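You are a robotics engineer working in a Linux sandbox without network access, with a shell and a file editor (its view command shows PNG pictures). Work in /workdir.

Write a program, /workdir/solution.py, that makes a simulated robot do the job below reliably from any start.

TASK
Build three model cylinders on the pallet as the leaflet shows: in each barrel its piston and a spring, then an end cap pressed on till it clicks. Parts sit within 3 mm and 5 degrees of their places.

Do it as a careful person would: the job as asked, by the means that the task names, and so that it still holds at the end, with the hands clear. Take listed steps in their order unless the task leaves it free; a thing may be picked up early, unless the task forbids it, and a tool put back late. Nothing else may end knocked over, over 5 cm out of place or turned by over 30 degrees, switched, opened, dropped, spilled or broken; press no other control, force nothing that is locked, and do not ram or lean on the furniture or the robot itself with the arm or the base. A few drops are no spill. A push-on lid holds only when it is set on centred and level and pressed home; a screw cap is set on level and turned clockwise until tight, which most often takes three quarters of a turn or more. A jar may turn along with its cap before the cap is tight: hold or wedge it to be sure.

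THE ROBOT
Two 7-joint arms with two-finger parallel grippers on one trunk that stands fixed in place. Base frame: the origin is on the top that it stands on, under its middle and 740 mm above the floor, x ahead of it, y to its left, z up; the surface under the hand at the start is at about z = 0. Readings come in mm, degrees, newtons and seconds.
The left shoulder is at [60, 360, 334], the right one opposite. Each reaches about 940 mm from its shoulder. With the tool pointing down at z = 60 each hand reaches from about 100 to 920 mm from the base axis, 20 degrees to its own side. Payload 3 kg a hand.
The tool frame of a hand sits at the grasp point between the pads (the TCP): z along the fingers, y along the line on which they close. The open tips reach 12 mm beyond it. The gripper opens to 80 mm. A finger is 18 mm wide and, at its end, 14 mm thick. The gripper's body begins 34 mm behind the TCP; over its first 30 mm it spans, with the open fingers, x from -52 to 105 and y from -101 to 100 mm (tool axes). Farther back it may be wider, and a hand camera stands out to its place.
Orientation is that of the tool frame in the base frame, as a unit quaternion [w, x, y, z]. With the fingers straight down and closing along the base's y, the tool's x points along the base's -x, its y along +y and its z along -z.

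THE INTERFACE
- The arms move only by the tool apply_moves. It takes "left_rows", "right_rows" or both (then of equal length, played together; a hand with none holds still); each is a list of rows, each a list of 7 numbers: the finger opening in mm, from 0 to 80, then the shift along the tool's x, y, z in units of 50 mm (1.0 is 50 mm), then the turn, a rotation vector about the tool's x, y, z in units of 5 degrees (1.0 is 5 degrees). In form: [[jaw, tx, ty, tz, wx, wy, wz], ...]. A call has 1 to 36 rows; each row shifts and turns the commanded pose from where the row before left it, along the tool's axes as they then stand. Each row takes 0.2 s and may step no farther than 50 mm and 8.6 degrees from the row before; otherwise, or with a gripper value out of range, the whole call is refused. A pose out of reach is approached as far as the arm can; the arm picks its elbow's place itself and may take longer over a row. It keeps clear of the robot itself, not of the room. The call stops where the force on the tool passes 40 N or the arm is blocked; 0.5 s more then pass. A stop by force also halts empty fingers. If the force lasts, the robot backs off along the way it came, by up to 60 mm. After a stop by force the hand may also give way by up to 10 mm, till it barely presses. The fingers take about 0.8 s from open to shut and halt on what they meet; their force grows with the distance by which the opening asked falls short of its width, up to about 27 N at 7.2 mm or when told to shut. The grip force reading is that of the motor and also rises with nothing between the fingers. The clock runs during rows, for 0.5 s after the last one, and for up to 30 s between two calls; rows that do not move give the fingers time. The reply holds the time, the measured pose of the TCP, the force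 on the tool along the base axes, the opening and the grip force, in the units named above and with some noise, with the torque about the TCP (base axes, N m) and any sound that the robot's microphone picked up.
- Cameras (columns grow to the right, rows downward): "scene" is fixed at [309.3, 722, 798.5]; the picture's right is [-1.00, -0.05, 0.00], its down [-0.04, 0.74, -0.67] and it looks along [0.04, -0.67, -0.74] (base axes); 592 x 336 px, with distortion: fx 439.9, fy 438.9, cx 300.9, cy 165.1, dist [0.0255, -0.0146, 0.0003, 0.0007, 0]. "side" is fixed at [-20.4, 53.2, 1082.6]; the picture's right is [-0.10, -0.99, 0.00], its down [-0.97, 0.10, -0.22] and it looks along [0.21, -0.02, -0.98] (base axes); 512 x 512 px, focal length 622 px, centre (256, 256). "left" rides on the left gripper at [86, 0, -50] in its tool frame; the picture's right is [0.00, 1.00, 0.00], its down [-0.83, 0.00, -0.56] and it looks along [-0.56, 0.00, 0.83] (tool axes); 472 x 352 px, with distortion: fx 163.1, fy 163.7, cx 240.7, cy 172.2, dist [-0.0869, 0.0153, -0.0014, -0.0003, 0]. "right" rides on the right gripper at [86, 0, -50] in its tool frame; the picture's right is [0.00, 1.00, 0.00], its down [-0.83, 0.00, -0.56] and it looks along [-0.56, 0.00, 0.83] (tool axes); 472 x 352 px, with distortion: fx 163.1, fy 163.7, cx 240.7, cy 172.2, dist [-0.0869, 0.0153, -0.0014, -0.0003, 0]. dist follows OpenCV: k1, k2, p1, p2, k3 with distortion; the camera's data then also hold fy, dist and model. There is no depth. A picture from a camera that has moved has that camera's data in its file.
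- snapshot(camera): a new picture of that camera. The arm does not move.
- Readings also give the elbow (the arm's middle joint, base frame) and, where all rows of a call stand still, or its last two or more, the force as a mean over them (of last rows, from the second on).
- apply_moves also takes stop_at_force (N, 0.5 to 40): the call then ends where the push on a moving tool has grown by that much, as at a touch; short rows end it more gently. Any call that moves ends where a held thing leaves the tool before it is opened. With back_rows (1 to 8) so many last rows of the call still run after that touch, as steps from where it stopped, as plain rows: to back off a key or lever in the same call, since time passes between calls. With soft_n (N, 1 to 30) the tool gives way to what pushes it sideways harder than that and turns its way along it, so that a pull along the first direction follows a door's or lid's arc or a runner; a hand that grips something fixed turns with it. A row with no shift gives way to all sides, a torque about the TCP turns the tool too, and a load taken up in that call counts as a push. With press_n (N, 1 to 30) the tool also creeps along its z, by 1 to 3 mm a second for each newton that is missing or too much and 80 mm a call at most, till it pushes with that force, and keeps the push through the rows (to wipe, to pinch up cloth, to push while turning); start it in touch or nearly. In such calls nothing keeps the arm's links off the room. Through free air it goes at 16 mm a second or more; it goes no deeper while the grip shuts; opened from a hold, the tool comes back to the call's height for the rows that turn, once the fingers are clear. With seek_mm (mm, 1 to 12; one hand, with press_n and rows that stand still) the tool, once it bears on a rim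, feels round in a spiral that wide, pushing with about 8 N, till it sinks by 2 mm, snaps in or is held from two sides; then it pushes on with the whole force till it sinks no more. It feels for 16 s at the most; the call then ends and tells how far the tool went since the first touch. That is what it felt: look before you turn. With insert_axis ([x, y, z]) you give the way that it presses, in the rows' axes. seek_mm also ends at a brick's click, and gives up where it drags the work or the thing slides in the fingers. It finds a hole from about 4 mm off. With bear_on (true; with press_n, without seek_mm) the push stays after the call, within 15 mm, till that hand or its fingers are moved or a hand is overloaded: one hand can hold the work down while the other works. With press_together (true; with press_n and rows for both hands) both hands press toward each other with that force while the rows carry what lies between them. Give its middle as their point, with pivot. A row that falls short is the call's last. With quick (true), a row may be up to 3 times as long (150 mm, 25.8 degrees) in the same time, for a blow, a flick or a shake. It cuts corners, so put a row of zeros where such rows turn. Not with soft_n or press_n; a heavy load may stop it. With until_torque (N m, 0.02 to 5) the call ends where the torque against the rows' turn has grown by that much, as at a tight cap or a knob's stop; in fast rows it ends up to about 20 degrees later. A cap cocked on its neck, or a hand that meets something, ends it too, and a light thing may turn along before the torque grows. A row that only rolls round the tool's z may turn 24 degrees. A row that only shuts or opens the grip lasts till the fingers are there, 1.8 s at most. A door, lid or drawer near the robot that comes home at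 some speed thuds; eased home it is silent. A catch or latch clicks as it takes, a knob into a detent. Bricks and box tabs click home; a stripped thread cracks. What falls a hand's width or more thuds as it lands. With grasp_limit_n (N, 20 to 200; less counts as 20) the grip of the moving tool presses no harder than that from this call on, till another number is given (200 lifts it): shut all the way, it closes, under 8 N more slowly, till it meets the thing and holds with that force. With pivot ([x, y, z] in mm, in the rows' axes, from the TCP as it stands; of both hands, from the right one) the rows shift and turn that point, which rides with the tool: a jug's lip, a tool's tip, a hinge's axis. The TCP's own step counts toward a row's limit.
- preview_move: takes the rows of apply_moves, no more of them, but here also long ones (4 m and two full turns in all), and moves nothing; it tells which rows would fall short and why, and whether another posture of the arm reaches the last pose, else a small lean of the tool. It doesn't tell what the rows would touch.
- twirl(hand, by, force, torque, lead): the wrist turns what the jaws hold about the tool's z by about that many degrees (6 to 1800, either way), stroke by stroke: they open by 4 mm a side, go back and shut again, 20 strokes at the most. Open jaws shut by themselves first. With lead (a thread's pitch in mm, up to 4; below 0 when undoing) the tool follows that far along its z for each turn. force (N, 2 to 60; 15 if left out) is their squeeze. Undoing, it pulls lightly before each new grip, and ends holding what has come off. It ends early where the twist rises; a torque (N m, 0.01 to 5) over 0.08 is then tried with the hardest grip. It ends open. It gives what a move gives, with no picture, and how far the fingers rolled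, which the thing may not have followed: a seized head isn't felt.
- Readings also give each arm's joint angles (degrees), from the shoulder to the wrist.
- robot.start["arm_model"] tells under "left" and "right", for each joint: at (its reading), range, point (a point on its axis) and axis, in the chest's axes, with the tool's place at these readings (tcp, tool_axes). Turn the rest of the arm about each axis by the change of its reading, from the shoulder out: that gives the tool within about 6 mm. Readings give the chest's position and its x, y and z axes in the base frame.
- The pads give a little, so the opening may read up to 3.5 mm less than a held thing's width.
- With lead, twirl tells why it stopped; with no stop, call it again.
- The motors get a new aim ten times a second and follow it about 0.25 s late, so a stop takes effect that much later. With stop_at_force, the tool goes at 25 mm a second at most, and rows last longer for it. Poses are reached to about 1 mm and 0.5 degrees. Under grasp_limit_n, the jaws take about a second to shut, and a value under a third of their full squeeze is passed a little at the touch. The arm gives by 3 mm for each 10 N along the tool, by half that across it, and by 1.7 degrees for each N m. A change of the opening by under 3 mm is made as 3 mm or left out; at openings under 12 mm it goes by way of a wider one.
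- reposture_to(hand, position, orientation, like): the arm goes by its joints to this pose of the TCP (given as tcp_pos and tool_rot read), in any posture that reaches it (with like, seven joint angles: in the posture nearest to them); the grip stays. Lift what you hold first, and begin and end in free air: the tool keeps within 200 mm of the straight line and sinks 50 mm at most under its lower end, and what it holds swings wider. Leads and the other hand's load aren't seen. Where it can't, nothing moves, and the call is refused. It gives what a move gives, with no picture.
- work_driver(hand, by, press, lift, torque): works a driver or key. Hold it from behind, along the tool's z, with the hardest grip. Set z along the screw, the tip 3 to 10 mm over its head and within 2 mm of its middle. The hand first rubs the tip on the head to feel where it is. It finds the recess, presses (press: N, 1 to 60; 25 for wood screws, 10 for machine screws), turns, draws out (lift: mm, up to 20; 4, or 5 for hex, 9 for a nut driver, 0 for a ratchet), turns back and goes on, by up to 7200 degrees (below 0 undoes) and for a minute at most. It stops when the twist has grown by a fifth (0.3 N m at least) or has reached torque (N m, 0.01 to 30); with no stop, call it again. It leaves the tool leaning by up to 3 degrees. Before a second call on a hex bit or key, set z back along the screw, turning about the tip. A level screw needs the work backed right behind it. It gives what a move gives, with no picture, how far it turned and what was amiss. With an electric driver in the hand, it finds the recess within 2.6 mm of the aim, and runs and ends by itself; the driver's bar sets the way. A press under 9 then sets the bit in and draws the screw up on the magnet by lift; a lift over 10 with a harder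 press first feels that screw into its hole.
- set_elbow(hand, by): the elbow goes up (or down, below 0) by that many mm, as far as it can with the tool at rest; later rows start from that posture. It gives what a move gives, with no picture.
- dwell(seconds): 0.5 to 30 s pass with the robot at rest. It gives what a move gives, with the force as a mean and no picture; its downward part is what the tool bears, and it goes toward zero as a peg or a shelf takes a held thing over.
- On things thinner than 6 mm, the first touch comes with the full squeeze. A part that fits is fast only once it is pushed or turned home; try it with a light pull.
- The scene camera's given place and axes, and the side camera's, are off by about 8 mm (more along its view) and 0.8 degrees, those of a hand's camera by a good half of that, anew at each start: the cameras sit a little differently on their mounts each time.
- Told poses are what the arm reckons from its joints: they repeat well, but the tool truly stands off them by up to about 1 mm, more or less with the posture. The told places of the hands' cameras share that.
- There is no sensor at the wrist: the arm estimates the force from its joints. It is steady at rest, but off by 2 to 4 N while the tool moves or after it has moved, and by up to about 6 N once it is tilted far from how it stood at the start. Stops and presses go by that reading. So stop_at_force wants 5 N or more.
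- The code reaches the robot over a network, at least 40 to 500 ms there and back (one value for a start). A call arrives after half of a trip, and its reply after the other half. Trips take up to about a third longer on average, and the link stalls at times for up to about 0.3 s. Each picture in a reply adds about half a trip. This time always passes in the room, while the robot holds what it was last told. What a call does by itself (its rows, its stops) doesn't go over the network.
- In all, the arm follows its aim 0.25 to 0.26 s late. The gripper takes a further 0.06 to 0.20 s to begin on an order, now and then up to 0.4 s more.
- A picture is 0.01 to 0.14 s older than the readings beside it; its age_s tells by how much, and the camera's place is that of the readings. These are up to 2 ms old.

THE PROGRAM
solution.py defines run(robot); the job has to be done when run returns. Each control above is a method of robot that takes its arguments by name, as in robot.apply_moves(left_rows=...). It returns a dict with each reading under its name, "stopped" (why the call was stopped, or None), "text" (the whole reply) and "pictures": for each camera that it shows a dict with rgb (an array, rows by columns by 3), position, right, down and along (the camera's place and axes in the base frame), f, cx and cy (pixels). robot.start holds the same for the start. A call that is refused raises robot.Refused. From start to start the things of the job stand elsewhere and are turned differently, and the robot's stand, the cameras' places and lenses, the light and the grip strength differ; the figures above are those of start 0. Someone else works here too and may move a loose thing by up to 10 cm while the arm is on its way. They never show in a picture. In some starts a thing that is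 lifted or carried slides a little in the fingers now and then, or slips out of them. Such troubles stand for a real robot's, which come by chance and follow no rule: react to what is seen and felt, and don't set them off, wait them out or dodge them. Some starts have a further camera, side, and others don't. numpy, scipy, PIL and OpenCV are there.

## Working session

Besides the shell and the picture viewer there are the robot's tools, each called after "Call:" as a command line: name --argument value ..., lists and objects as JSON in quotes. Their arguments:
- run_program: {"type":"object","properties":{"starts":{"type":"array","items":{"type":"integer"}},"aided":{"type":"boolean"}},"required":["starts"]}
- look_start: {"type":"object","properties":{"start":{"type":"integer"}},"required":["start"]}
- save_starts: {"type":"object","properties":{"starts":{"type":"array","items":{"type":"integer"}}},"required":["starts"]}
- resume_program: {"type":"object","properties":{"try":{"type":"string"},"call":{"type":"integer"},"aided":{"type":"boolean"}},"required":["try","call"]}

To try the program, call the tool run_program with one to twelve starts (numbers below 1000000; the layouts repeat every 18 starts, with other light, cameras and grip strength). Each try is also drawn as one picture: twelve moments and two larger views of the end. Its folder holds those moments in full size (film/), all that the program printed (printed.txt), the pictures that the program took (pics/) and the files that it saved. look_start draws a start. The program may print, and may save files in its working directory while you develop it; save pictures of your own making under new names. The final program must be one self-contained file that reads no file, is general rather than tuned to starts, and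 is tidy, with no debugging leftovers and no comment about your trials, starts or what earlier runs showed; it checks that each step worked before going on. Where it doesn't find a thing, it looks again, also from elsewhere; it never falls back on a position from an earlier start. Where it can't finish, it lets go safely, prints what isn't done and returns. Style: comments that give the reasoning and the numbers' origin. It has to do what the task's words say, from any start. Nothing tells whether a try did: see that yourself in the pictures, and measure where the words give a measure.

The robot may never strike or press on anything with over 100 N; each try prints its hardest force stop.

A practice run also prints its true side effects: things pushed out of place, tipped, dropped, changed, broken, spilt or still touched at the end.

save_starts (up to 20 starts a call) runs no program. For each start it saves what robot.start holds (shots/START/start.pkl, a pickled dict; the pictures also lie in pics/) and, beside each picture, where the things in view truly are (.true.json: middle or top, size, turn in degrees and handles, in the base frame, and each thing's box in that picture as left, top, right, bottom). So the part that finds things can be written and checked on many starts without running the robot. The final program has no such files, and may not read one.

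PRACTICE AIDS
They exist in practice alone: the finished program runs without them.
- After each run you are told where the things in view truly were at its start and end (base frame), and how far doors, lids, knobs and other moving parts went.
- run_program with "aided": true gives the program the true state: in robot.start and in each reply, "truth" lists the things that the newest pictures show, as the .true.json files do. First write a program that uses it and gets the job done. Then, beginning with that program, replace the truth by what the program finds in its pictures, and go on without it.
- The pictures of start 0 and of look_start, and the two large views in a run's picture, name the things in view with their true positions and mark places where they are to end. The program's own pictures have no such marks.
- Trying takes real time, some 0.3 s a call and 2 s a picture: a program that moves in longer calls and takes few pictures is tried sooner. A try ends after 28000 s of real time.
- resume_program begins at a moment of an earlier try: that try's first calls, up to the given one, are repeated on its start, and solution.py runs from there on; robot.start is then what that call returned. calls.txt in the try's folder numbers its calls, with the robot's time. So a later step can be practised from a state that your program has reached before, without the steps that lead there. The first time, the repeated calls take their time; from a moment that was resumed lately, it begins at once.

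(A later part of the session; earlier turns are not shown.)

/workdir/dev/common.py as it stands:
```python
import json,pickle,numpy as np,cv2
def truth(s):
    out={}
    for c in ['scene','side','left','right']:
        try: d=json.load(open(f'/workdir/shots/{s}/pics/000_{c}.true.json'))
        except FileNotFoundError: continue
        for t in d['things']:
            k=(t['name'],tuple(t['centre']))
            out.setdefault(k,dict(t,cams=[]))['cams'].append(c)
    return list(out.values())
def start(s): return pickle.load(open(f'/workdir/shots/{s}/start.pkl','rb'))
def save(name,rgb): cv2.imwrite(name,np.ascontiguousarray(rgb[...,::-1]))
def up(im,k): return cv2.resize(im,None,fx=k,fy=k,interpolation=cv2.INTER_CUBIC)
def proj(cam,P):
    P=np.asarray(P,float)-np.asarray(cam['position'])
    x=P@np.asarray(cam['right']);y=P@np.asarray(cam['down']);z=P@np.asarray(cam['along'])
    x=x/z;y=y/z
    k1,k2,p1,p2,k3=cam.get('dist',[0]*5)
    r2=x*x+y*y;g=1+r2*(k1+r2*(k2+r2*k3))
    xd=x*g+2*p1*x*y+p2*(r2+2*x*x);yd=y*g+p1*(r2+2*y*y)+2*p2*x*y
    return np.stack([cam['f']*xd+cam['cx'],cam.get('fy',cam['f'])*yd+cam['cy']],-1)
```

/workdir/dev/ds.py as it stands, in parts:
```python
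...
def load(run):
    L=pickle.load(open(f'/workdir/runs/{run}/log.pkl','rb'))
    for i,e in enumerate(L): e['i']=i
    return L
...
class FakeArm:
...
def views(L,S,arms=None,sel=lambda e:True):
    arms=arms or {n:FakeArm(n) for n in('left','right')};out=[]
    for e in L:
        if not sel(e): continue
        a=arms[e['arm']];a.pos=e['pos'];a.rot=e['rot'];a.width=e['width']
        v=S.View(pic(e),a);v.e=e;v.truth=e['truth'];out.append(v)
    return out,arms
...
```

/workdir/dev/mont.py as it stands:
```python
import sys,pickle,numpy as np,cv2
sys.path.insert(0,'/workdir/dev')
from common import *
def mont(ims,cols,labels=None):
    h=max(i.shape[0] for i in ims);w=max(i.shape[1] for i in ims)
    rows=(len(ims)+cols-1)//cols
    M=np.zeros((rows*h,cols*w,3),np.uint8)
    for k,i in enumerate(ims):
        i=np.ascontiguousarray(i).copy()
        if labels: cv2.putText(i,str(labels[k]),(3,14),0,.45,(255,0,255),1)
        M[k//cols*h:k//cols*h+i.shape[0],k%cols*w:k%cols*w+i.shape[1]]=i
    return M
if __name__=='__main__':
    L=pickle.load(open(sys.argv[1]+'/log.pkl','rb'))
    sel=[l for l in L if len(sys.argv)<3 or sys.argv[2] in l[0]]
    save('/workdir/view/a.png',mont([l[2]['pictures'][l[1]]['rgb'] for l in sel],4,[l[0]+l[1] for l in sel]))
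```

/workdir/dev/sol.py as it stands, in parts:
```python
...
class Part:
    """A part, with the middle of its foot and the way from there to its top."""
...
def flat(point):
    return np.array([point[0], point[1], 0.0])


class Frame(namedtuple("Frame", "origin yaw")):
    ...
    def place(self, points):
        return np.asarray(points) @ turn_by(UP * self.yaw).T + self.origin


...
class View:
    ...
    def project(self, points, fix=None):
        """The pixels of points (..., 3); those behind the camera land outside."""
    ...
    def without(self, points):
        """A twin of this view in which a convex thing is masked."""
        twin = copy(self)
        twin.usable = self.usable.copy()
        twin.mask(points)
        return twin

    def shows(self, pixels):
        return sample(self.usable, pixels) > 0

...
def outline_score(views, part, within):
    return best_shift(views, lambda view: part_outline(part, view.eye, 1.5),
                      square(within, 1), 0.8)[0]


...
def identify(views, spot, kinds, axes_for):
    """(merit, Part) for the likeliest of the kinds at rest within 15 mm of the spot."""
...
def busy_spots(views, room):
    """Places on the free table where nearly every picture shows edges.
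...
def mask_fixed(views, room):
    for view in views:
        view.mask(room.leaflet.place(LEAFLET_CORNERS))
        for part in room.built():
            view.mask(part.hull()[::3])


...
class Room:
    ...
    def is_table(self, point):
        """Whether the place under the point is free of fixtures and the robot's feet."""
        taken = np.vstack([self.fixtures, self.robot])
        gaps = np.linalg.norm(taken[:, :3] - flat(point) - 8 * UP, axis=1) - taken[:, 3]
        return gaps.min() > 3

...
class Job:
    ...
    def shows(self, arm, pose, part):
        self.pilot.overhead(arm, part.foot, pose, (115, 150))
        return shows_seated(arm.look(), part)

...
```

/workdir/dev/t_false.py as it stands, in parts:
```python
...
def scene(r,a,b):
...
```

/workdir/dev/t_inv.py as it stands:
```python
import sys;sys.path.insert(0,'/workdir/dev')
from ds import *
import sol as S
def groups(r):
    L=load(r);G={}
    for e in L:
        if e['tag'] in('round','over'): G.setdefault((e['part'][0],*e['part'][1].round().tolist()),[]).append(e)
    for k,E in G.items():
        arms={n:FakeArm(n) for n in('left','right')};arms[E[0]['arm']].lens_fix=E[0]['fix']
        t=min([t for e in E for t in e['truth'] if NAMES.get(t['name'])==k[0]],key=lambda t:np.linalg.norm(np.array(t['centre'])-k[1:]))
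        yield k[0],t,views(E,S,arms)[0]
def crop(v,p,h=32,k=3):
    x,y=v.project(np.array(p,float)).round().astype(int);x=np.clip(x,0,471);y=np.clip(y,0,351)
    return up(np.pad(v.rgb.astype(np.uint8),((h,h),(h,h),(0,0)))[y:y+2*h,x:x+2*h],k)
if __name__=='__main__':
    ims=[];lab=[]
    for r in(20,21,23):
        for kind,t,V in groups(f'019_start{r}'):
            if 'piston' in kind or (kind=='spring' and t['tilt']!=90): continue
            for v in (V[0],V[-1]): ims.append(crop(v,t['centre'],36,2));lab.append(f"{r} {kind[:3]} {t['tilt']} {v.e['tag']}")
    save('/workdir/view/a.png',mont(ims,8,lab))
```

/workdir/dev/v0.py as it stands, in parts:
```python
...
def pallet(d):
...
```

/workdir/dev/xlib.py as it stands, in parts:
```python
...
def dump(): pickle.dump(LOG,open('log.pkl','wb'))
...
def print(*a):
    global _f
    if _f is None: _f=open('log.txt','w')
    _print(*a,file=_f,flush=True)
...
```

```bash
cd /workdir; dev/E '020_start26' 'EVENT|STEP' 190 | head -70
```

```text
== 020_start26
[27] leaflet (([496.6, 7.8, 0. ]), -15.0)
[48] camera 7 [3.6 1.8 -1.3 -0.6 0.3 -0.1] [290.3 30.8 0. ] share 0.95
[73] camera 7 [-1.5 0.4 -4.5 -0.4 -0.1 -0.1] [289.3 29.8 0. ] share 0.95
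[73] leaflet (([498.6, 5.8, 0. ]), -15.0)
[73] search from view 20
[146] examine silver barrel [248.9 65.7 71.3] [-1. 0. 0.] views 36 7 -> [251.5 77.7 62.9] [-1. 0. 0.] 0.55 err [-32.5 400.7 46.9] tilt 0
[146] found 12 view 43 worst [(404.8, 'silver barrel')] missing {} strays [('silver barrel', ([251.5, 77.7, 62.9]), ([-1., 0., 0.]))]
[147] pick red barrel [345.1 238.3 16.1] right 50 0
[157] put_down red barrel 0.05
[161] release pitch -0.0 [440.4 224.9 27.6]
[178] examine red barrel [440. 224.1 16. ] [0. 0. 1.] views 46 5 -> [440.8 225.5 16. ] [-0. -0. 1.] 1.49 err [0.8 0.5 -0. ] tilt 0
[183] pick red barrel [440.8 225.5 16. ] left -10 0
[193] put_down red barrel 0.04
[197] release pitch 0.11 [508.1 292.8 27.3]
[217] examine red barrel [506.7 293.1 16. ] [0. 0. 1.] views 54 6 -> [507.6 292.8 16. ] [-0. -0. 1.] 1.46 err [-0.4 -0.2 0. ] tilt 0
[218] pick red barrel [507.6 292.8 16. ] left -10 0
[228] put_down red barrel 0.25
[232] release pitch 0.21 [440.3 225. 27.1]
[255] examine red barrel [440. 224.1 16. ] [0. 0. 1.] views 63 7 -> [440.3 224.8 16. ] [-0. -0. 1.] 1.55 err [-0.7 -0.2 -0. ] tilt 0
[256] pick red barrel [440.3 224.8 16. ] left -10 0
[266] put_down red barrel -0.32
[270] release pitch -0.34 [507.2 293.1 27.3]
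[290] examine red barrel [506.7 293.1 16. ] [0. 0. 1.] views 73 6 -> [506.9 293.1 16. ] [-0. -0. 1.] 1.43 err [-0.1 -0.9 -0. ] tilt 0
[291] pick red barrel [506.9 293.1 16. ] left -10 0
[301] put_down red barrel -0.27
[305] release pitch -0.15 [439.9 223.4 26.8]
[328] examine red barrel [440. 224.1 16. ] [0. 0. 1.] views 82 7 -> [439.6 223.2 16. ] [-0. -0. 1.] 1.5 err [-0.4 -0.8 -0. ] tilt 0
[329] pick red barrel [439.6 223.2 16. ] left -10 0
[339] put_down red barrel -0.08
[343] release pitch -0.11 [506. 293.8 26.4]
[365] examine red barrel [506.7 293.1 16. ] [0. 0. 1.] views 92 6 -> [506. 293.6 16. ] [-0. -0. 1.] 1.41 err [-0. -0.4 -0. ] tilt 0
[366] pick red barrel [506. 293.6 16. ] left -10 0
[376] put_down red barrel 0.01
[380] release pitch 0.02 [441.5 224.1 26.8]
[403] examine red barrel [440. 224.1 16. ] [0. 0. 1.] views 101 7 -> [440.9 224.3 16. ] [-0. -0. 1.] 1.54 err [-0.1 -0.7 0. ] tilt 0
[404] pick red barrel [440.9 224.3 16. ] left -10 0
[414] put_down red barrel -0.11
[418] release pitch -0.46 [506.8 294.2 27.6]
[439] examine red barrel [506.7 293.1 16. ] [0. 0. 1.] views 111 6 -> [506.1 293.9 16. ] [-0. -0. 1.] 1.45 err [0.1 -0.1 0. ] tilt 0
[440] pick red barrel [506.1 293.9 16. ] left -10 0
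[450] put_down red barrel 0.21
[454] release pitch 0.19 [440.5 223.5 26.2]
[478] examine red barrel [440. 224.1 16. ] [0. 0. 1.] views 120 7 -> [439.7 223.4 16. ] [-0. -0. 1.] 1.51 err [-0.3 -0.6 0. ] tilt 0
[479] pick red barrel [439.7 223.4 16. ] left -10 0
[489] put_down red barrel -0.12
[494] release pitch -0.11 [506.3 292.9 26.7]
[516] examine red barrel [506.7 293.1 16. ] [0. 0. 1.] views 130 6 -> [506.5 292.9 16. ] [-0. -0. 1.] 1.44 err [-0.5 -0.1 -0. ] tilt 0
[517] pick red barrel [506.5 292.9 16. ] left -10 0
[527] put_down red barrel -0.03
[531] release pitch 0.0 [441. 222.7 27. ]
[555] examine red barrel [440. 224.1 16. ] [0. 0. 1.] views 139 7 -> [440.1 222.9 16. ] [-0. -0. 1.] 1.51 err [0.1 -0.1 0. ] tilt 0
[556] pick red barrel [440.1 222.9 16. ] left -10 0
[566] put_down red barrel 0.01
[571] release pitch -0.11 [506.2 293.4 27. ]
[593] examine red barrel [506.7 293.1 16. ] [0. 0. 1.] views 149 6 -> [506.8 293.4 16. ] [-0. -0. 1.] 1.43 err [-0.2 -0.6 0. ] tilt 0
[594] pick black barrel [169.2 -109.3 16. ] left -80 0
[621] seated black barrel 1.17 err [-0. -0.5 0. ] tilt 0
[622] pick silver barrel [251.5 77.7 62.9] [-1. 0. 0.] left -40 8
[630] pick silver barrel [248.9 85.8 62.9] [-1. 0.1 0. ] left -34 15
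[634] pick silver barrel [252.8 82.2 62.9] [-1. 0. 0.] left -41 8
[640] EVENT unseen silver barrel [253.1 82.3 62.9] err [-30.9 405.3 46.9] tilt 0
[641] search from view 166
[716] examine silver barrel [248.9 1. 71.3] [-1. -0. 0.] views 182 7 -> [250.9 -11.3 63.9] [-1. -0. 0.] 0.55 err [-33.1 311.7 47.9] tilt 0
[716] found 11 view 189 worst [(317.1, 'silver barrel')] missing {} strays [('silver barrel', ([250.9, -11.3, 63.9]), ([-1., -0., 0.]))]
[721] pick silver barrel [250.9 -11.3 63.9] [-1. -0. 0.] left -39 0
[725] pick silver barrel [253.8 -21.4 63.9] [-1. -0. 0.] left -47 0
[729] pick silver barrel [257.8 -23.5 63.9] [-1. -0.1 0. ] left -46 0
[735] EVENT unseen silver barrel [257.8 -23.3 63.9] err [-26.2 299.7 47.9] tilt 0
[736] search from view 193
```

```bash
cd /workdir; dev/E '020_start34' 'EVENT|STEP' 190 | head -40
```

```text
== 020_start34
[27] leaflet (([454.1, -149.9, 0. ]), -1.5)
[48] camera 7 [1.1 -1.1 1.4 -0.2 0.1 -0.4] [290. -20.5 0. ] share 0.88
[73] camera 7 [2.2 -1.2 4.8 -0.1 -0.2 -0.3] [288.9 -19.6 0. ] share 0.94
[73] leaflet (([454.2, -146.9, 0. ]), -1.5)
[73] search from view 20
[146] examine silver barrel [249.4 -54.4 71.3] [-1. -0. 0.] views 36 7 -> [251.2 -67.6 62.9] [-1. -0. 0.] 0.54 err [-23.8 263.4 46.9] tilt 0
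[146] found 12 view 43 worst [(268.6, 'silver barrel')] missing {} strays [('silver barrel', ([251.2, -67.6, 62.9]), ([-1., -0., 0.]))]
[147] pick red barrel [347.2 150.8 16.1] right 40 0
[171] seated red barrel 1.13 err [-0. -0.3 0. ] tilt 0
[172] pick black barrel [397.9 -152.9 16. ] right -10 0
[182] put_down black barrel 0.21
[186] release pitch 0.23 [375. -292.6 27.3]
[209] examine black barrel [373.3 -293.1 16. ] [0. 0. 1.] views 52 7 -> [373.7 -292.8 16. ] [-0. -0. 1.] 1.63 err [-0.3 -0.8 -0. ] tilt 0
[210] pick black barrel [373.7 -292.8 16. ] right 10 15
[220] put_down black barrel 15.23
[224] release pitch 15.12 [441.2 -432.3 29.7]
[250] examine black barrel [440. -431. 16.] [0. 0. 1.] views 62 8 -> [440.7 -431.8 15.9] [-0. -0. 1.] 1.6 err [-0.3 -0.8 -0.1] tilt 0
[251] pick black barrel [440.7 -431.8 15.9] right 20 0
[261] put_down black barrel 0.0
[265] release pitch -0.04 [506.1 -499.8 27.2]
[283] examine black barrel [506.7 -500. 16. ] [0. 0. 1.] views 73 5 -> [506.7 -500.5 15.9] [-0. -0. 1.] 1.52 err [-0.3 -0.5 -0.1] tilt 0
[284] pick black barrel [506.7 -500.5 15.9] right -10 0
[294] put_down black barrel -0.24
[298] release pitch -0.25 [441.5 -430.1 27.5]
[324] examine black barrel [440. -431. 16.] [0. 0. 1.] views 81 8 -> [440.1 -431. 15.9] [-0. -0. 1.] 1.62 err [0.1 0. -0.1] tilt 0
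[325] pick black barrel [440.1 -431. 15.9] right 20 0
[335] put_down black barrel 0.04
[339] release pitch -0.15 [507.4 -500.7 27.7]
[356] examine black barrel [506.7 -500. 16. ] [0. 0. 1.] views 92 5 -> [507. -500.9 15.9] [-0. -0. 1.] 1.52 err [0. 0.1 -0.1] tilt 0
[357] pick black barrel [507. -500.9 15.9] right -10 0
[367] put_down black barrel -0.33
[371] release pitch -0.41 [441.1 -430.2 26.4]
[406] examine black barrel [440. -431. 16.] [0. 0. 1.] views 100 8 -> [440.4 -431.1 15.9] [-0. -0. 1.] 1.63 err [0.4 -0.1 -0.1] tilt 0
[407] pick black barrel [440.4 -431.1 15.9] right 20 0
[423] put_down black barrel -0.09
[428] release pitch 0.34 [505.7 -499.8 26.3]
[446] examine black barrel [506.7 -500. 16. ] [0. 0. 1.] views 111 5 -> [506.7 -500.6 15.9] [-0. -0. 1.] 1.4 err [-0.3 -0.6 -0.1] tilt 0
[447] pick black barrel [506.7 -500.6 15.9] right -10 0
[457] put_down black barrel 0.0
```

```bash
cd /workdir; dev/E '020_start26' 'EVENT|STEP' 170 | awk -F'[][]' '$2>760' | grep -v "release pitch" | head -64
```

```text
[809] examine silver barrel [248.9 1.5 71.3] [-1. -0. 0.] views 209 7 -> [250.9 -11.2 64.6] [-1. -0. 0.] 0.55 err [-33.1 311.8 48.6] tilt 0
[891] examine silver barrel [284.5 -315.2 15.8] [0. 0. -1.] views 237 5 -> [282.7 -323.4 15.7] [0. 0. 1.] 0.92 err [-1.3 -0.4 -0.3] tilt 0
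[891] found 11 view 242 worst [(1.4, 'spring')] missing {} strays []
[892] pick silver barrel [282.7 -323.4 15.7] left -50 0
[916] seated silver barrel 0.67 err [-1. -0.5 0. ] tilt 0
[917] pick nylon piston [399.8 -61.8 22.4] left -60 0
[944] seated nylon piston 0.93 err [-0.7 -0.2 0. ] tilt 0
[945] pick brass piston [299.3 -238.2 21.8] left -50 0
[971] seated brass piston 0.59 err [-0.3 -0.1 0. ] tilt 0
[972] pick spring [418.4 319.3 8.6] left 0 0
[995] EVENT not seated spring 0.17 err [-0.1 -1.4 -0.5] tilt 0
[995] search from view 266
[1069] examine spring [241.8 60.8 61.7] [-1. 0. 0.] views 282 7 -> refuted err [-18.2 82.8 -6.3] tilt 0
[1090] examine spring [241.9 80.4 61.7] [-1. 0. 0.] views 289 7 -> [243.2 73.9 47.6] [-0.9 -0.5 0. ] 0.07 err [-16.8 95.9 -20.4] tilt 0
[1090] found 8 view 296 worst [(99.5, 'spring')] missing {} strays [('spring', ([243.2, 73.9, 47.6]), ([-0.9, -0.5, 0. ]))]
[1091] pick spring [281.8 290. 8.6] right 50 0
[1116] seated spring 0.35 err [0.6 -0.4 -0.5] tilt 0
[1121] pick spring [293.9 -151.1 8.5] left -50 0
[1146] seated spring 0.42 err [-0.5 -0.4 -0.5] tilt 0
[1147] pick cap [358.3 -344.5 5.8] left -50 0
[1169] EVENT missed cap [260.5 -24.4 92.3]
[1176] EVENT missed cap [262.1 -25.3 92.3]
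[1181] EVENT missed cap [259. -23.4 92.1]
[1186] EVENT missed cap [260.6 -23.2 92. ]
[1192] EVENT missed cap [259.5 -24.5 91. ]
[1196] EVENT missed cap [263.5 -25.5 92. ]
[1203] EVENT missed cap [258.5 -23.4 91.8]
[1204] put_down cap -0.2
[1228] examine cap [173.3 -51.7 6. ] [0. 0. 1.] views 319 6 -> [172.6 -52.8 5.9] [0. 0. 1.] 1.66 err [-0.4 0.2 -0.1] tilt 0
[1229] pick cap [172.6 -52.8 5.9] left 20 0
[1251] EVENT missed cap [260.4 -24.2 90.2]
[1258] EVENT missed cap [261.3 -23.5 91.1]
[1260] EVENT slid cap [0. 0.1 -1.6] [0. -0. -1.] err [-0.9 -0.1 2. ] tilt 9
[1262] EVENT missed cap [259.2 -24.3 95.6]
[1264] EVENT slid cap [0. -0.6 -2.1] [0. -0. -1.] err [-0.8 -0.2 3.3] tilt 9
[1267] EVENT missed cap [259.7 -23.1 95.2]
[1272] EVENT missed cap [260.2 -25.6 94.9]
[1277] EVENT missed cap [263.2 -24.5 95.4]
[1281] EVENT missed cap [257.2 -24. 97.5]
[1282] put_down cap 0.34
[1306] examine cap [173.3 -51.7 6. ] [0. 0. 1.] views 336 6 -> [172.9 -50. 6. ] [0. 0. 1.] 1.65 err [-1.1 0. -0. ] tilt 0
[1307] pick cap [172.9 -50. 6. ] left 20 0
[1329] EVENT missed cap [260.7 -25.1 92.6]
[1335] EVENT missed cap [261.5 -24.1 92.6]
[1342] EVENT missed cap [258.7 -25.3 90.6]
[1349] EVENT missed cap [259.6 -24. 90.4]
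[1355] EVENT missed cap [261. -25.8 93. ]
[1359] EVENT missed cap [263. -23.3 92.9]
[1366] EVENT missed cap [258. -26.4 92.8]
[1367] put_down cap -0.05
[1391] examine cap [173.3 -51.7 6. ] [0. 0. 1.] views 353 6 -> [173.2 -52.8 5.9] [0. 0. 1.] 1.64 err [-0.8 0.2 -0.1] tilt 0
[1392] pick cap [173.2 -52.8 5.9] left 20 0
[1415] EVENT missed cap [260.6 -25.2 90. ]
[1422] EVENT missed cap [259.2 -24.4 91.4]
[1428] EVENT missed cap [261.1 -23.3 91.8]
[1435] EVENT missed cap [260.8 -25.3 90.2]
[1442] EVENT missed cap [259.9 -23. 91.4]
[1449] EVENT missed cap [257.8 -26.3 92.6]
[1454] EVENT missed cap [262.6 -23. 92.7]
[1455] put_down cap 0.13
[1479] examine cap [173.3 -51.7 6. ] [0. 0. 1.] views 370 6 -> [172.8 -51.9 5.9] [0. 0. 1.] 1.68 err [-0.2 0.1 -0.1] tilt 0
[1480] pick cap [172.8 -51.9 5.9] left 20 0
[1502] EVENT missed cap [260.6 -24.5 90.1]
[1509] EVENT missed cap [258.9 -24.3 92.5]
```

```bash
cd /workdir; dev/E '020_start27' 'EVENT|STEP' 190 | grep -v "release pitch" | head -70
```

```text
== 020_start27
[27] leaflet (([492.6, 135.8, 0. ]), -8.5)
[48] camera 7 [-2.3 -8.2 -5.6 0.3 0. -0.1] [289.3 130.2 0. ] share 0.98
[73] camera 7 [-2.3 -1.8 0.1 -0.2 0.2 0.1] [291.1 129.3 0. ] share 0.89
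[73] leaflet (([490.1, 135.3, 0. ]), -9.0)
[73] search from view 20
[125] found 12 view 36 worst [(1.5, 'cap')] missing {} strays []
[126] pick red barrel [418.9 179.1 15.9] right 30 0
[150] seated red barrel 1.05 err [0.1 0.3 0. ] tilt 0
[151] pick black barrel [299.4 -44.2 16.2] right 60 0
[174] seated black barrel 1.19 err [-0.7 0.2 0. ] tilt 0
[179] pick silver barrel [235.1 -218.3 16.1] left -50 0
[203] seated silver barrel 0.77 err [0.5 -0.6 0. ] tilt 0
[208] pick brass piston [362.3 329.2 21.9] right 50 0
[232] seated brass piston 0.82 err [-1.4 -0.8 0. ] tilt 0
[233] pick nylon piston [491.4 -139.7 22.1] right 60 -15
[257] seated nylon piston 0.84 err [-1.1 0.1 0. ] tilt 0
[262] pick brass piston [328.4 -220.4 22. ] left -50 0
[285] seated brass piston 0.81 err [0.8 -0.7 0. ] tilt 0
[290] pick spring [172.1 202.3 8.5] right -10 0
[314] seated spring 0.5 err [-0.9 -0.6 -0.5] tilt 0
[319] pick spring [404. 436.4 8.5] left 10 0
[345] seated spring 0.42 err [2. -1.5 -0.5] tilt 0
[350] pick spring [187.7 49.1 8.5] right 160 15
[374] EVENT not seated spring 0.1 err [-0.4 0.2 -0.5] tilt 0
[374] search from view 90
[487] examine spring [274.4 241.3 8.4] [0. -1. 0.] views 106 6 -> [291.6 240.6 12.3] [0. 1. 0.] 0.18 err [30.6 56.6 -55.7] tilt 0
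[487] found 4 view 112 worst [(85.1, 'spring')] missing {} strays [('spring', ([291.6, 240.6, 12.3]), ([0., 1., 0.]))]
[491] EVENT reposture
[493] EVENT recover
[496] EVENT recover
[499] EVENT recover
[502] EVENT recover
[505] search from view 112
[605] examine spring [234.3 210.8 22.4] [1. -0. 0.] views 128 6 -> [248.3 223.4 22.4] [-0.9 0.5 0. ] 0.08 err [-12.7 39.4 -45.6] tilt 0
[653] EVENT reposture
[709] examine spring [248.9 203.7 22.4] [-1. 0.2 0. ] views 156 7 -> [259.7 191.8 19.7] [-0.5 0.8 0. ] 0.12 err [-1.3 7.8 -48.3] tilt 0
[709] found 4 view 163 worst [(49.0, 'spring')] missing {} strays [('spring', ([259.7, 191.8, 19.7]), ([-0.5, 0.8, 0. ]))]
[709] EVENT recover
[712] search from view 163
[794] examine spring [264.8 241.3 8.4] [0. -1. 0.] views 179 4 -> [276.6 239.6 7.6] [0. 1. 0.] 0.13 err [15.6 55.6 -60.4] tilt 0
[890] examine spring [248.9 202.2 22.4] [-1. 0.2 0. ] views 205 7 -> [260. 190.6 19.6] [0. 0. 1.] 0.19 err [-1. 6.6 -48.4] tilt 0
[890] found 4 view 212 worst [(48.9, 'spring')] missing {} strays [('spring', ([260. , 190.6, 19.6]), ([0., 0., 1.]))]
[890] EVENT recover
[893] search from view 212
[968] examine spring [274.5 241.1 8.4] [0. -1. 0.] views 228 4 -> [267.9 241.5 19.4] [-0.1 1. 0. ] 0.1 err [6.9 57.5 -48.6] tilt 0
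[1068] examine spring [264.9 202.6 22.4] [-0.6 0.8 0. ] views 254 7 -> [272.9 191.6 22.4] [-0.9 -0.4 0. ] 0.0 err [11.9 7.6 -45.6] tilt 0
[1068] found 4 view 261 worst [(47.7, 'spring')] missing {} strays [('spring', ([272.9, 191.6, 22.4]), ([-0.9, -0.4, 0. ]))]
[1069] pick cap [292.1 324.9 5.7] right 50 0
[1095] seated cap 1.05 err [0.1 0.3 -1.5] tilt 0
[1107] clicked
[1112] pick cap [300.8 -150.1 6.2] left -50 0
[1136] seated cap 1.17 err [1.2 -0.4 -1.5] tilt 0
[1148] clicked
[1151] real 2597.24 cpu 330.63
```

```bash
cd /workdir; dev/E '020_start28' 'EVENT|STEP' 150 | grep -v "release pitch\|STEP seated" | grep -v " seated.*err" | head -60; dev/E '020_start28' 'not seated'
```

```text
== 020_start28
[27] leaflet (([484.5, -6. , 0. ]), 3.5)
[48] camera 7 [-1.9 0.4 -4.2 -0.2 0.7 -0.2] [290.6 30.2 0. ] share 0.96
[73] camera 7 [2.6 -2.4 4.9 0.2 0.3 0.1] [289.8 29.7 0. ] share 0.96
[73] leaflet (([482.2, -1. , 0. ]), 3.5)
[73] search from view 20
[125] found 12 view 36 worst [(1.7, 'spring')] missing {} strays []
[126] pick red barrel [118.9 85.9 16. ] right 230 0
[150] pick black barrel [406.8 -363.7 16. ] right 0 0
[180] pick silver barrel [242.2 -234.1 15.9] left -50 0
[186] EVENT unseen silver barrel [241.5 -234.5 15.9] err [-50.5 -4.5 -0.1] tilt 0
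[187] search from view 50
[267] examine silver barrel [292.2 -229.2 15.9] [0. 0. 1.] views 66 7 -> [292. -229.5 15.8] [0. 0. 1.] 1.05 err [0. 0.5 -0.2] tilt 0
[267] found 10 view 73 worst [(1.7, 'spring')] missing {} strays []
[273] pick silver barrel [292. -229.5 15.8] left -50 0
[299] pick brass piston [410.9 28.7 22.1] left -20 0
[328] pick nylon piston [391.6 -185.5 22.1] right 20 0
[347] EVENT slid nylon piston [-0. 0.3 2.7] [0. 0. -1.] err [0.6 -0.3 -2.5] tilt 0
[360] pick brass piston [271.9 -149.7 22. ] left -50 0
[384] pick spring [412. 165.7 8.6] left -10 0
[415] pick spring [264.6 350.8 8.5] right 50 0
[465] pick spring [187.5 -339.5 8.5] left -150 -29
[504] pick spring [180.2 -344.2 8.5] right 10 53
[527] pick spring [189.8 -339.2 8.5] left -130 -29
[535] EVENT unseen spring [188.9 -338.7 8.5] err [-0.1 1.3 -0.5] tilt 0
[536] search from view 116
[613] examine spring [189.5 -339.4 8.5] [0. 0. 1.] views 132 3 -> [189. -338.6 8.5] [0. 0. 1.] 1.13 err [-0. 1.4 -0.5] tilt 0
[613] found 4 view 135 worst [(1.5, 'spring')] missing {} strays []
[619] pick spring [189. -338.6 8.5] left -130 -29
[634] pick spring [192.1 -337.1 8.5] left -130 -29
[638] pick spring [188.5 -339.4 8.5] left -130 -29
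[646] EVENT unseen spring [188.7 -339. 8.5] err [-0.3 1. -0.5] tilt 0
[647] search from view 142
[732] examine spring [189.6 -339.5 8.5] [0. 0. 1.] views 158 3 -> [189.1 -339.5 8.5] [0. 0. 1.] 1.21 err [0.1 0.5 -0.5] tilt 0
[841] examine spring [188.1 -339.6 8.5] [0. 0. 1.] views 183 3 -> [188.7 -339.1 8.5] [0. 0. 1.] 1.17 err [-0.3 0.9 -0.5] tilt 0
[841] found 4 view 186 worst [(1.4, 'cap')] missing {} strays []
[847] pick spring [188.7 -339.1 8.5] left -130 -29
[861] pick spring [181.5 -347.7 8.5] right 0 53
[868] EVENT reposture
[871] pick spring [188.6 -338.9 8.5] left -130 -29
[885] pick spring [182.1 -347.2 8.5] right 0 53
[893] pick spring [189.1 -337.8 8.5] left -130 -29
[901] EVENT unseen spring [189. -338.9 8.5] err [-0. 1.1 -0.5] tilt 0
[902] search from view 197
[982] examine spring [189. -339.3 8.5] [0. 0. 1.] views 213 3 -> [189.1 -339.1 8.5] [0. 0. 1.] 1.18 err [0.1 0.9 -0.5] tilt 0
[1087] examine spring [187.3 -339.6 8.5] [0. 0. 1.] views 238 3 -> [189.1 -338.4 8.5] [0. 0. 1.] 1.1 err [0.1 1.6 -0.5] tilt 0
[1087] found 4 view 241 worst [(1.7, 'spring')] missing {} strays []
[1093] pick spring [189.1 -338.4 8.5] left -130 -29
[1100] EVENT hindered ['attempt:1986', 'advance:1978', 'fetch:1763', 'pick:1798']
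[1104] pick spring [188.7 -338.9 8.5] left -130 -29
[1112] EVENT unseen spring [188.9 -338.5 8.5] err [-0.1 1.5 -0.5] tilt 0
[1113] search from view 246
[1192] examine spring [189.6 -339.2 8.5] [0. 0. 1.] views 262 3 -> [188.7 -339.3 8.5] [0. 0. 1.] 1.15 err [-0.3 0.7 -0.5] tilt 0
[1297] examine spring [188.3 -339.4 8.5] [0. 0. 1.] views 287 4 -> [189.1 -339.5 8.5] [0. 0. 1.] 1.1 err [0.1 0.5 -0.5] tilt 0
[1297] found 4 view 291 worst [(1.5, 'cap')] missing {} strays []
[1303] pick spring [189.1 -339.5 8.5] left -130 -29
[1311] EVENT unseen spring [189.2 -338.7 8.5] err [0.2 1.3 -0.5] tilt 0
[1312] search from view 294
[1395] examine spring [189.7 -339.3 8.5] [0. 0. 1.] views 310 4 -> [188.9 -339.1 8.5] [0. 0. 1.] 1.14 err [-0.1 0.9 -0.5] tilt 0
[1501] examine spring [187.7 -339.8 8.5] [0. 0. 1.] views 336 4 -> [189. -339. 8.5] [0. 0. 1.] 1.2 err [0. 1. -0.5] tilt 0
== 020_start28
```

```bash
cd /workdir; dev/E '020_start3[0156]' 'EVENT (not|lost|unseen|hind|slid|stop|crash|rep|ref)|examine|found' 150 | grep -v "examine cap" | cut -c1-150 | head -80
```

```text
== 020_start30
[125] found 12 view 36 worst [(1.8, 'nylon piston')] missing {} strays []
[318] EVENT unseen spring [333.4 -225.5 8.6] err [-47.6 -86.5 -0.4] tilt 0
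[374] look 96 examine
[377] look 97 examine
[380] look 98 examine
[383] look 99 examine
[386] look 100 examine
[389] look 101 examine
[392] look 102 examine
[392] examine spring [381.2 -138.1 8.6] [0. 0. 1.] views 96 7 -> [381.3 -138.7 8.6] [0. 0. 1.] 0.95 err [0.3 0.3 -0.4] tilt 0
[392] found 5 view 103 worst [(1.1, 'cap')] missing {} strays []
[424] EVENT not seated spring 0.15 err [-0.1 -1.2 -0.5] tilt 0
[480] look 125 examine
[483] look 126 examine
[486] look 127 examine
[489] look 128 examine
[492] look 129 examine
[492] examine spring [248.4 -111.8 22.4] [-1. -0. 0.] views 125 5 -> [256.8 -114.7 22.4] [-0.8 0.6 0. ] 0.06 err [-5.2 -41.7 -45.6] tilt 0
[565] look 152 examine
[568] look 153 examine
[571] look 154 examine
[574] look 155 examine
[577] look 156 examine
[580] look 157 examine
[580] examine spring [256.4 54.1 22.4] [-0.8 0.7 0. ] views 152 6 -> [267.9 49.3 22.4] [0.2 1. 0. ] 0.37 err [5.9 16.3 -45.6] tilt 0
[580] found 5 view 158 worst [(48.8, 'spring')] missing {} strays [('spring', ([267.9, 49.3, 22.4]), ([0.2, 1. , 0. ]))]
[668] look 180 examine
[671] look 181 examine
[674] look 182 examine
[677] look 183 examine
[680] look 184 examine
[683] look 185 examine
[686] look 186 examine
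[686] examine spring [246.7 -93.3 22.4] [-1. -0.2 0. ] views 180 7 -> [258.8 -88. 22.4] [0.6 0.8 0. ] 0.21 err [-3.2 -15. -45.6] tilt 0
[686] found 4 view 187 worst [(48.1, 'spring')] missing {} strays [('spring', ([258.8, -88. , 22.4]), ([0.6, 0.8, 0. ]))]
[745] look 203 examine
[748] look 204 examine
[751] look 205 examine
[754] look 206 examine
[757] look 207 examine
[757] examine spring [248.6 -111.7 22.4] [-1. -0.1 0. ] views 203 5 -> [256.9 -114.6 22.4] [-0.7 0.7 0. ] 0.05 err [-5.1 -41.6 -45.6] tilt 0
[828] found 3 view 230 worst [(1.2, 'cap')] missing {'spring': 1} strays []
[886] look 246 examine
[889] look 247 examine
[892] look 248 examine
[895] look 249 examine
[898] look 250 examine
[898] examine spring [246.4 -92.7 22.4] [-1. -0.2 0. ] views 246 5 -> [249.5 -104.9 10.4] [-0.5 0.9 0. ] -0.04 err [-12.5 -31.9 -57.6] tilt 0
[976] look 273 examine
[979] look 274 examine
[982] look 275 examine
[985] look 276 examine
[988] look 277 examine
[991] look 278 examine
[994] look 279 examine
[994] examine spring [257.2 54.6 22.4] [-0.8 0.6 0. ] views 273 7 -> [257.3 46.4 22.4] [-0.6 0.8 0. ] 0.32 err [-4.7 13.4 -45.6] tilt 0
[994] found 4 view 280 worst [(47.8, 'spring')] missing {} strays [('spring', ([257.3, 46.4, 22.4]), ([-0.6, 0.8, 0. ]))]
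[1094] look 297 examine
[1098] look 298 examine
[1102] look 299 examine
[1106] look 300 examine
[1110] look 301 examine
[1113] look 302 examine
[1116] look 303 examine
[1189] look 315 examine
[1193] look 316 examine
[1197] look 317 examine
[1201] look 318 examine
[1204] look 319 examine
[1207] look 320 examine
[1210] look 321 examine
[1279] look 333 examine
[1282] look 334 examine
[1285] look 335 examine
[1288] look 336 examine
[1291] look 337 examine
[1294] look 338 examine
[1297] look 339 examine
[1364] look 351 examine
```

```bash
cd /workdir; sed -i 's#\$r/log.txt | sed#$r/log.txt | grep -v " look [0-9]" | sed#' dev/E; for s in 31 35 36; do dev/E "020_start$s" 'EVENT (not|lost|unseen|hind|slid|stop|crash|rep|ref)|examine|found' 140 | head -12; done; grep -h "seated spring" runs/020*/log.txt | awk '{for(i=1;i<=NF;i++) if($i=="spring") printf "%s ", $(i+1)}'; echo; dev/E 020_start36 'pick|EVENT|release' 120 | awk -F'[][]' '$2>230 && $2<480'
```

```text
== 020_start31
[125] found 12 view 36 worst [(2.2, 'silver barrel')] missing {} strays []
[259] EVENT slid nylon piston [-1.5 0. 2.2] [0.1 -0. -1. ] err [-0.9 0.2 -2.2] tilt 0
[304] examine brass piston [340. -189.7 22. ] [0. 0. 1.] views 69 7 -> [340.7 -191.4 22. ] [0. 0. 1.] 1.43 err [-1.3 -0.4 -0. ] tilt 0
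[326] EVENT slid brass piston [-0. -0.2 -2.3] [0. -0. -1.] err [-1.2 0.1 1.3] tilt 0
[431] EVENT not seated spring 0.18 err [-0.7 -1.1 -0.5] tilt 0
[504] examine spring [242. 10.2 61.7] [-1. 0. 0.] views 110 7 -> [256. 22.9 61.7] [0.5 0.9 0. ] 0.0 err [-5. -11.1 -6.3] tilt 0
[504] found 5 view 117 worst [(13.7, 'spring')] missing {} strays [('spring', ([256. , 22.9, 61.7]), ([0.5, 0.9, 0. ]))]
[535] EVENT not seated spring 0.18 err [-1.2 0.6 -0.5] tilt 0
[571] EVENT reposture
[618] examine spring [245.2 -94.1 22.4] [-1. -0.3 0. ] views 139 7 -> refuted err [-16.8 -20.1 -45.6] tilt 0
[640] examine spring [332.6 -97.6 22.4] [1. -0. 0.] views 146 6 -> [329.4 -109.7 15.6] [-0.7 -0.7 0. ] 0.03 err [67.4 -35.7 -52.4] tilt 0
== 020_start35
[125] found 12 view 36 worst [(2.4, 'brass piston')] missing {} strays []
[246] EVENT slid nylon piston [-0. -0.3 2.4] [0. -0. -1.] err [-0.4 1.2 -2.3] tilt 0
[267] EVENT stopped in row 3 (left hand): the held thing left the tool; the commanded pose is now the []
[267] EVENT lost brass piston
[343] examine brass piston [334.1 -193.3 21.9] [0. 0. 1.] views 85 7 -> [334.5 -193.1 21.9] [0. 0. 1.] 1.48 err [0.5 0.9 -0.1] tilt 0
[343] found 7 view 92 worst [(1.8, 'spring')] missing {} strays []
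[441] EVENT not seated spring 0.13 err [-0.7 -1.6 -0.5] tilt 0
[521] examine spring [248.4 34. 22.4] [-1. 0. 0.] views 128 7 -> [249.9 33.6 10.3] [-0.8 -0.7 0. ] -0.04 err [43.9 -56.4 1.3] tilt 0
[521] found 5 view 135 worst [(71.5, 'spring')] missing {} strays [('spring', ([249.9, 33.6, 10.3]), ([-0.8, -0.7, 0. ]))]
[610] examine spring [248.1 33.8 22.4] [-1. 0. 0.] views 151 7 -> [249.8 33.6 10.3] [0.7 0.7 0. ] -0.03 err [43.8 -56.4 1.3] tilt 0
[701] examine spring [249. 205.6 22.4] [-1. 0.1 0. ] views 180 7 -> [260. 197.9 22.4] [-0.4 0.9 0. ] 0.23 err [-2. 14.9 -45.6] tilt 0
== 020_start36
[125] found 12 view 36 worst [(1.1, 'black barrel')] missing {} strays []
[256] EVENT slid nylon piston [-0. -0.2 2. ] [-0. -0. -1.] err [0.8 -0.5 -1.8] tilt 0
[276] EVENT unseen brass piston [152.4 79.7 22. ] err [80.4 34.7 0. ] tilt 0
[424] found 6 view 106 worst [(1.1, 'spring')] missing {'brass piston': 1} strays []
[565] found 6 view 144 worst [(1.0, 'spring')] missing {'brass piston': 1} strays []
[716] found 6 view 182 worst [(1.0, 'spring')] missing {'brass piston': 1} strays []
[867] found 6 view 220 worst [(1.1, 'spring')] missing {'brass piston': 1} strays []
0.74 0.23 0.26 0.17 0.35 0.42 0.5 0.42 0.1 0.48 0.77 0.97 0.6 0.58 1.11 1.48 0.15 0.47 0.59 0.18 0.18 0.95 0.46 0.78 0.35 0.33 0.6 0.67 0.47 0.13 1.01 1.41 
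[239] pick nylon piston [233.4 -152.6 22. ] left -50 0
[256] EVENT slid nylon piston [-0. -0.2 2. ] [-0. -0. -1.] err [0.8 -0.5 -1.8] tilt 0
[270] pick brass piston [152.3 78.9 22. ] right 220 0
[276] EVENT unseen brass piston [152.4 79.7 22. ] err [80.4 34.7 0. ] tilt 0
[424] EVENT recover
```

```bash
cd /workdir; dev/L 020_start28 440 536 130 | grep -v "preview" | head -60; grep -n " look " runs/020_start28/log.txt | awk -F'[][]' '$2>465 && $2<540' | awk '{print $3}' | tr '\n' ' '
```

```text
[440]  r 3 [260.8 -21.8 151.4] F [1.7 1.8 2.1] w 27.2 q [3 -10 59 156 19 29 15] t 698.5  
[441]    set_e r 0 [261.0 -21.9 151.2] F [1.8 1.5 2.2] w 27.2 q [3 -10 59 156 18 29 15] t 699.7  
[443]  r 3 [335.5 20.7 114.4] F [0.1 -0.5 0.9] w 27.2 q [2 16 48 141 -25 30 42] t 701.7  
[444] STEP seated spring 0.77 err [ 2.1  1.  -0.5] tilt 0
[445]    set_e r 0 [335.5 20.6 114.6] F [0.5 -1.3 0.0] w 27.2 q [13 13 38 142 -17 28 36] t 704.5  
[447]  r 17 [439.4 -360.0 370.1] F [1.7 -2.1 0.7] w 27.2 q [-10 -32 9 143 5 67 -5] t 709.2  
[448]  r 8 [291.7 -410.4 719.4] F [0.9 -1.9 0.2] w 27.2 q [-15 -56 0 113 2 93 -2] t 712.6  
[449]  l 8 [440.1 360.1 369.3] F [0.7 -0.7 0.8] w 26.9 q [-6 -31 5 143 3 67 -2] t 715.3  
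[465] STEP pick spring [ 187.5 -339.5    8.5]  left -150 -29
[467]  l 27 [220.6 -319.5 78.8] F [-1.3 -0.2 0.4] w 30.8 q [44 49 32 95 8 36 -90] t 731.3  
[468]   sight spring [ 189.  -338.9   -0. ] moved [ 1.5  0.6 -0. ] err [-0.   1.1 -0.5] tilt 0
[470]  l 3 [199.6 -332.0 39.3] F [0.8 -1.9 0.9] w 30.8 q [48 55 30 92 6 33 -89] t 734.0  
[471]   sight spring [ 189.1 -339.    -0. ] moved [ 0.1 -0.1 -0. ] err [ 0.1  1.  -0.5] tilt 0
[472]  l 8 [192.1 -337.8 20.6] F [0.2 0.4 0.7] w 30.8 q [49 58 30 90 6 31 -88] t 737.2  
[473]   sight spring [ 180.2 -344.2   -0. ] moved [-8.8 -5.2  0. ] err [-8.8 -4.2 -0.5] tilt 0
[474]  l 3 [221.3 -321.1 82.4] F [-1.4 -0.5 -1.4] w 30.8 q [44 49 32 95 7 36 -89] t 739.3  
[501]  l 27 [444.0 357.2 372.9] F [0.9 -1.4 1.4] w 30.8 q [-6 -30 6 142 3 68 -2] t 760.0  
[502]  l 8 [288.6 408.3 720.4] F [0.8 0.2 2.3] w 30.8 q [-10 -57 0 113 0 93 0] t 762.5  
[503]  r 8 [438.8 -359.6 371.0] F [1.2 -0.5 -1.1] w 27.2 q [-11 -32 9 143 6 68 -5] t 765.9  
[504] STEP pick spring [ 180.2 -344.2    8.5]  right 10 53
[506]  r 14 [192.3 -344.4 74.7] F [-1.3 1.8 2.2] w 31.1 q [-7 6 15 166 -3 60 1] t 771.3  
[507]   sight spring [ 189.8 -339.2   -0. ] moved [ 9.5  4.9 -0. ] err [ 0.8  0.8 -0.5] tilt 0
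[509]  r 14 [440.4 -359.2 369.2] F [0.7 0.7 0.6] w 31.1 q [-11 -31 10 143 5 68 -5] t 776.7  
[510]  r 9 [289.3 -409.6 720.2] F [2.7 -1.2 -1.3] w 31.1 q [-16 -57 0 113 2 93 -2] t 779.4  
[511]  l 9 [440.7 360.8 369.1] F [1.2 -2.8 1.9] w 30.8 q [-4 -31 4 143 2 67 -2] t 782.3  
[527] STEP pick spring [ 189.8 -339.2    8.5]  left -130 -29
[529]  l 27 [216.8 -310.8 79.0] F [0.2 0.8 0.4] w 30.8 q [45 45 31 105 10 20 -73] t 798.8  
[530]   sight spring [ 188.9 -338.7   -0. ] moved [-0.9  0.5 -0. ] err [-0.1  1.3 -0.5] tilt 0
[532]  l 3 [198.0 -328.8 39.5] F [-0.6 -2.7 -0.2] w 30.8 q [49 52 29 101 9 17 -72] t 801.5  
[533]   sight spring [ 188.9 -338.7    0. ] moved [0.1 0.  0. ] err [-0.1  1.3 -0.5] tilt 0
[534]  l 8 [190.7 -336.5 20.5] F [0.2 0.9 1.0] w 30.8 q [51 55 28 98 8 16 -72] t 804.7  
[535] EVENT unseen spring [ 188.9 -338.7    8.5] err [-0.1  1.3 -0.5] tilt 0
[536]  l 3 [212.3 -309.8 81.7] F [-0.4 -2.2 1.8] w 30.8 q [44 45 32 106 9 19 -72] t 806.9  
[536] STEP search from view 116
109 110 111 112 113 114 115 116 
```

```bash
cd /workdir; python3 dev/ds.py 020_start28 109,110,111,112,114,115 3 1; echo ok
```

```text
ok
```

View /workdir/view/a.png

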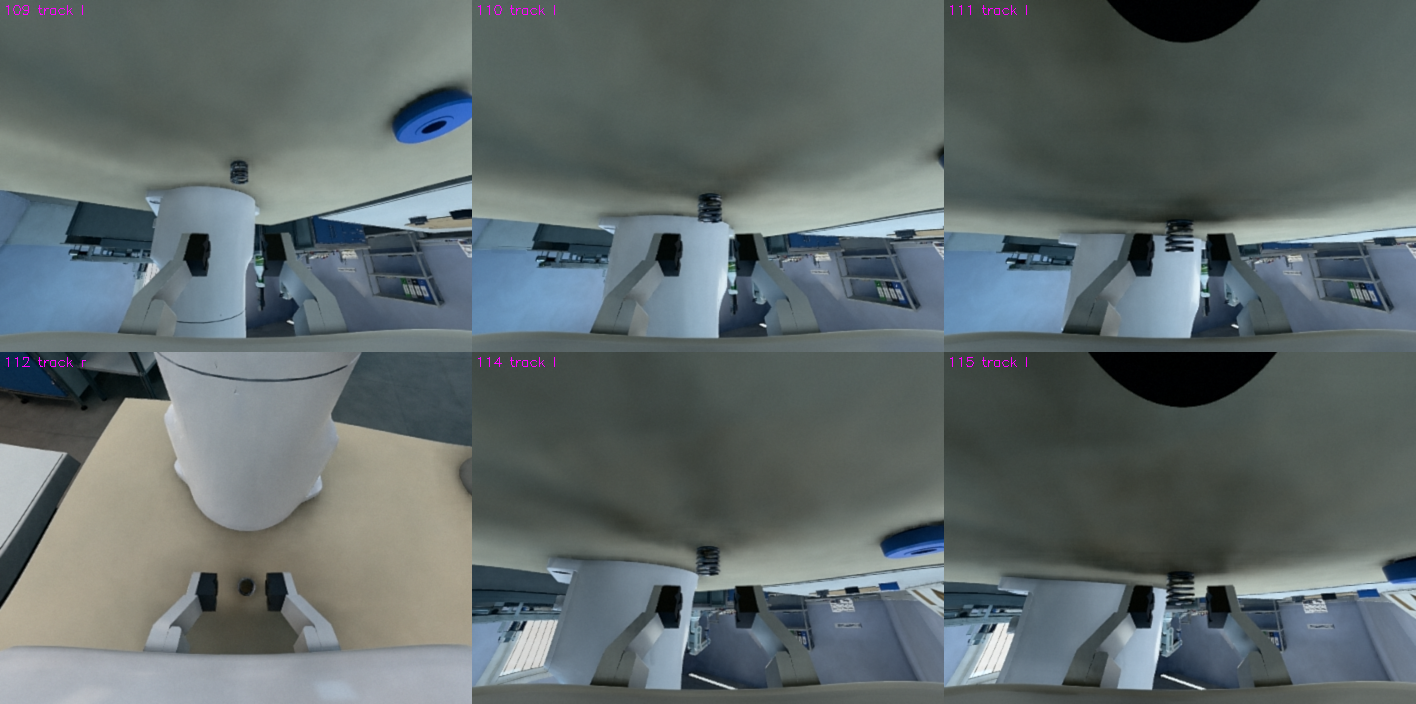

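```bash
cd /workdir/dev; cat > t36.py <<'EOF'
from t_inv import *
L=load('020_start36');arms={n:FakeArm(n) for n in('left','right')}
for n in arms: arms[n].lens_fix=[e for e in L if e['arm']==n][-1]['fix']
V=views(L[68:106],S,arms)[0]
p=np.array([72,45,22.])
W=[v for v in V if v.shows(v.project(p))]
print([v.e['i'] for v in W])
save('/workdir/view/a.png',mont([crop(v,p,50,2) for v in W[:18]],6,[str(v.e['i']) for v in W]))
part=S.Part('brass piston',np.array([72,45,0.]))
print([round(float(S.outline_score([v],part,2)),2) for v in W], S.identify(V,S.flat(p),['brass piston'],lambda _:[S.UP]))
pickle.dump(0,open('/tmp/x','wb'))
from t_false import scene
V2,room,P=scene('020_start36',68,105)
S.mask_fixed(V2,room);on=[v.without(room.pallet.place(S.PALLET_CORNERS)) for v in V2]
print(room.is_table(p),[s.round() for s in S.busy_spots(on,room)])
EOF
python3 t36.py
```

```text
[71, 74, 75, 79, 82, 83, 89, 90, 91, 92, 93, 100, 101, 102, 103, 104]
[0.99, 0.99, 0.89, 0.87, 0.91, 0.85, 0.8, 0.88, 0.83, 0.96, 0.92, 0.93, 0.9, 0.7, 0.8, 0.85] (np.float64(0.7823476683583173), Part(kind='brass piston', foot=array([73., 44.,  0.]), axis=array([0., 0., 1.])))
True [array([ 413., -285.,    0.]), array([ 410., -252.,    0.]), array([ 614., -111.,    0.]), array([ 521., -105.,    0.]), array([416., -87.,   0.]), array([257., -75.,   0.]), array([323., -75.,   0.]), array([479., -51.,   0.]), array([233., -45.,   0.]), array([233., -27.,   0.]), array([350., -27.,   0.]), array([455.,  -6.,   0.]), array([350.,  12.,   0.]), array([485.,  30.,   0.]), array([83., 39.,  0.]), array([65., 51.,  0.]), array([233.,  66.,   0.]), array([488.,  90.,   0.]), array([233.,  96.,   0.]), array([350., 114.,   0.]), array([488., 132.,   0.]), array([257., 135.,   0.]), array([293., 135.,   0.]), array([326.,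 135.,   0.]), array([491., 162.,   0.]), array([494., 195.,   0.]), array([497., 246.,   0.]), array([416., 258.,   0.]), array([272., 264.,   0.]), array([497., 267.,   0.]), array([431., 288.,   0.]), array([500., 294.,   0.]), array([347., 315.,   0.]), array([611., 324.,   0.]), array([539., 330.,   0.]), array([356., 348.,   0.])]
```

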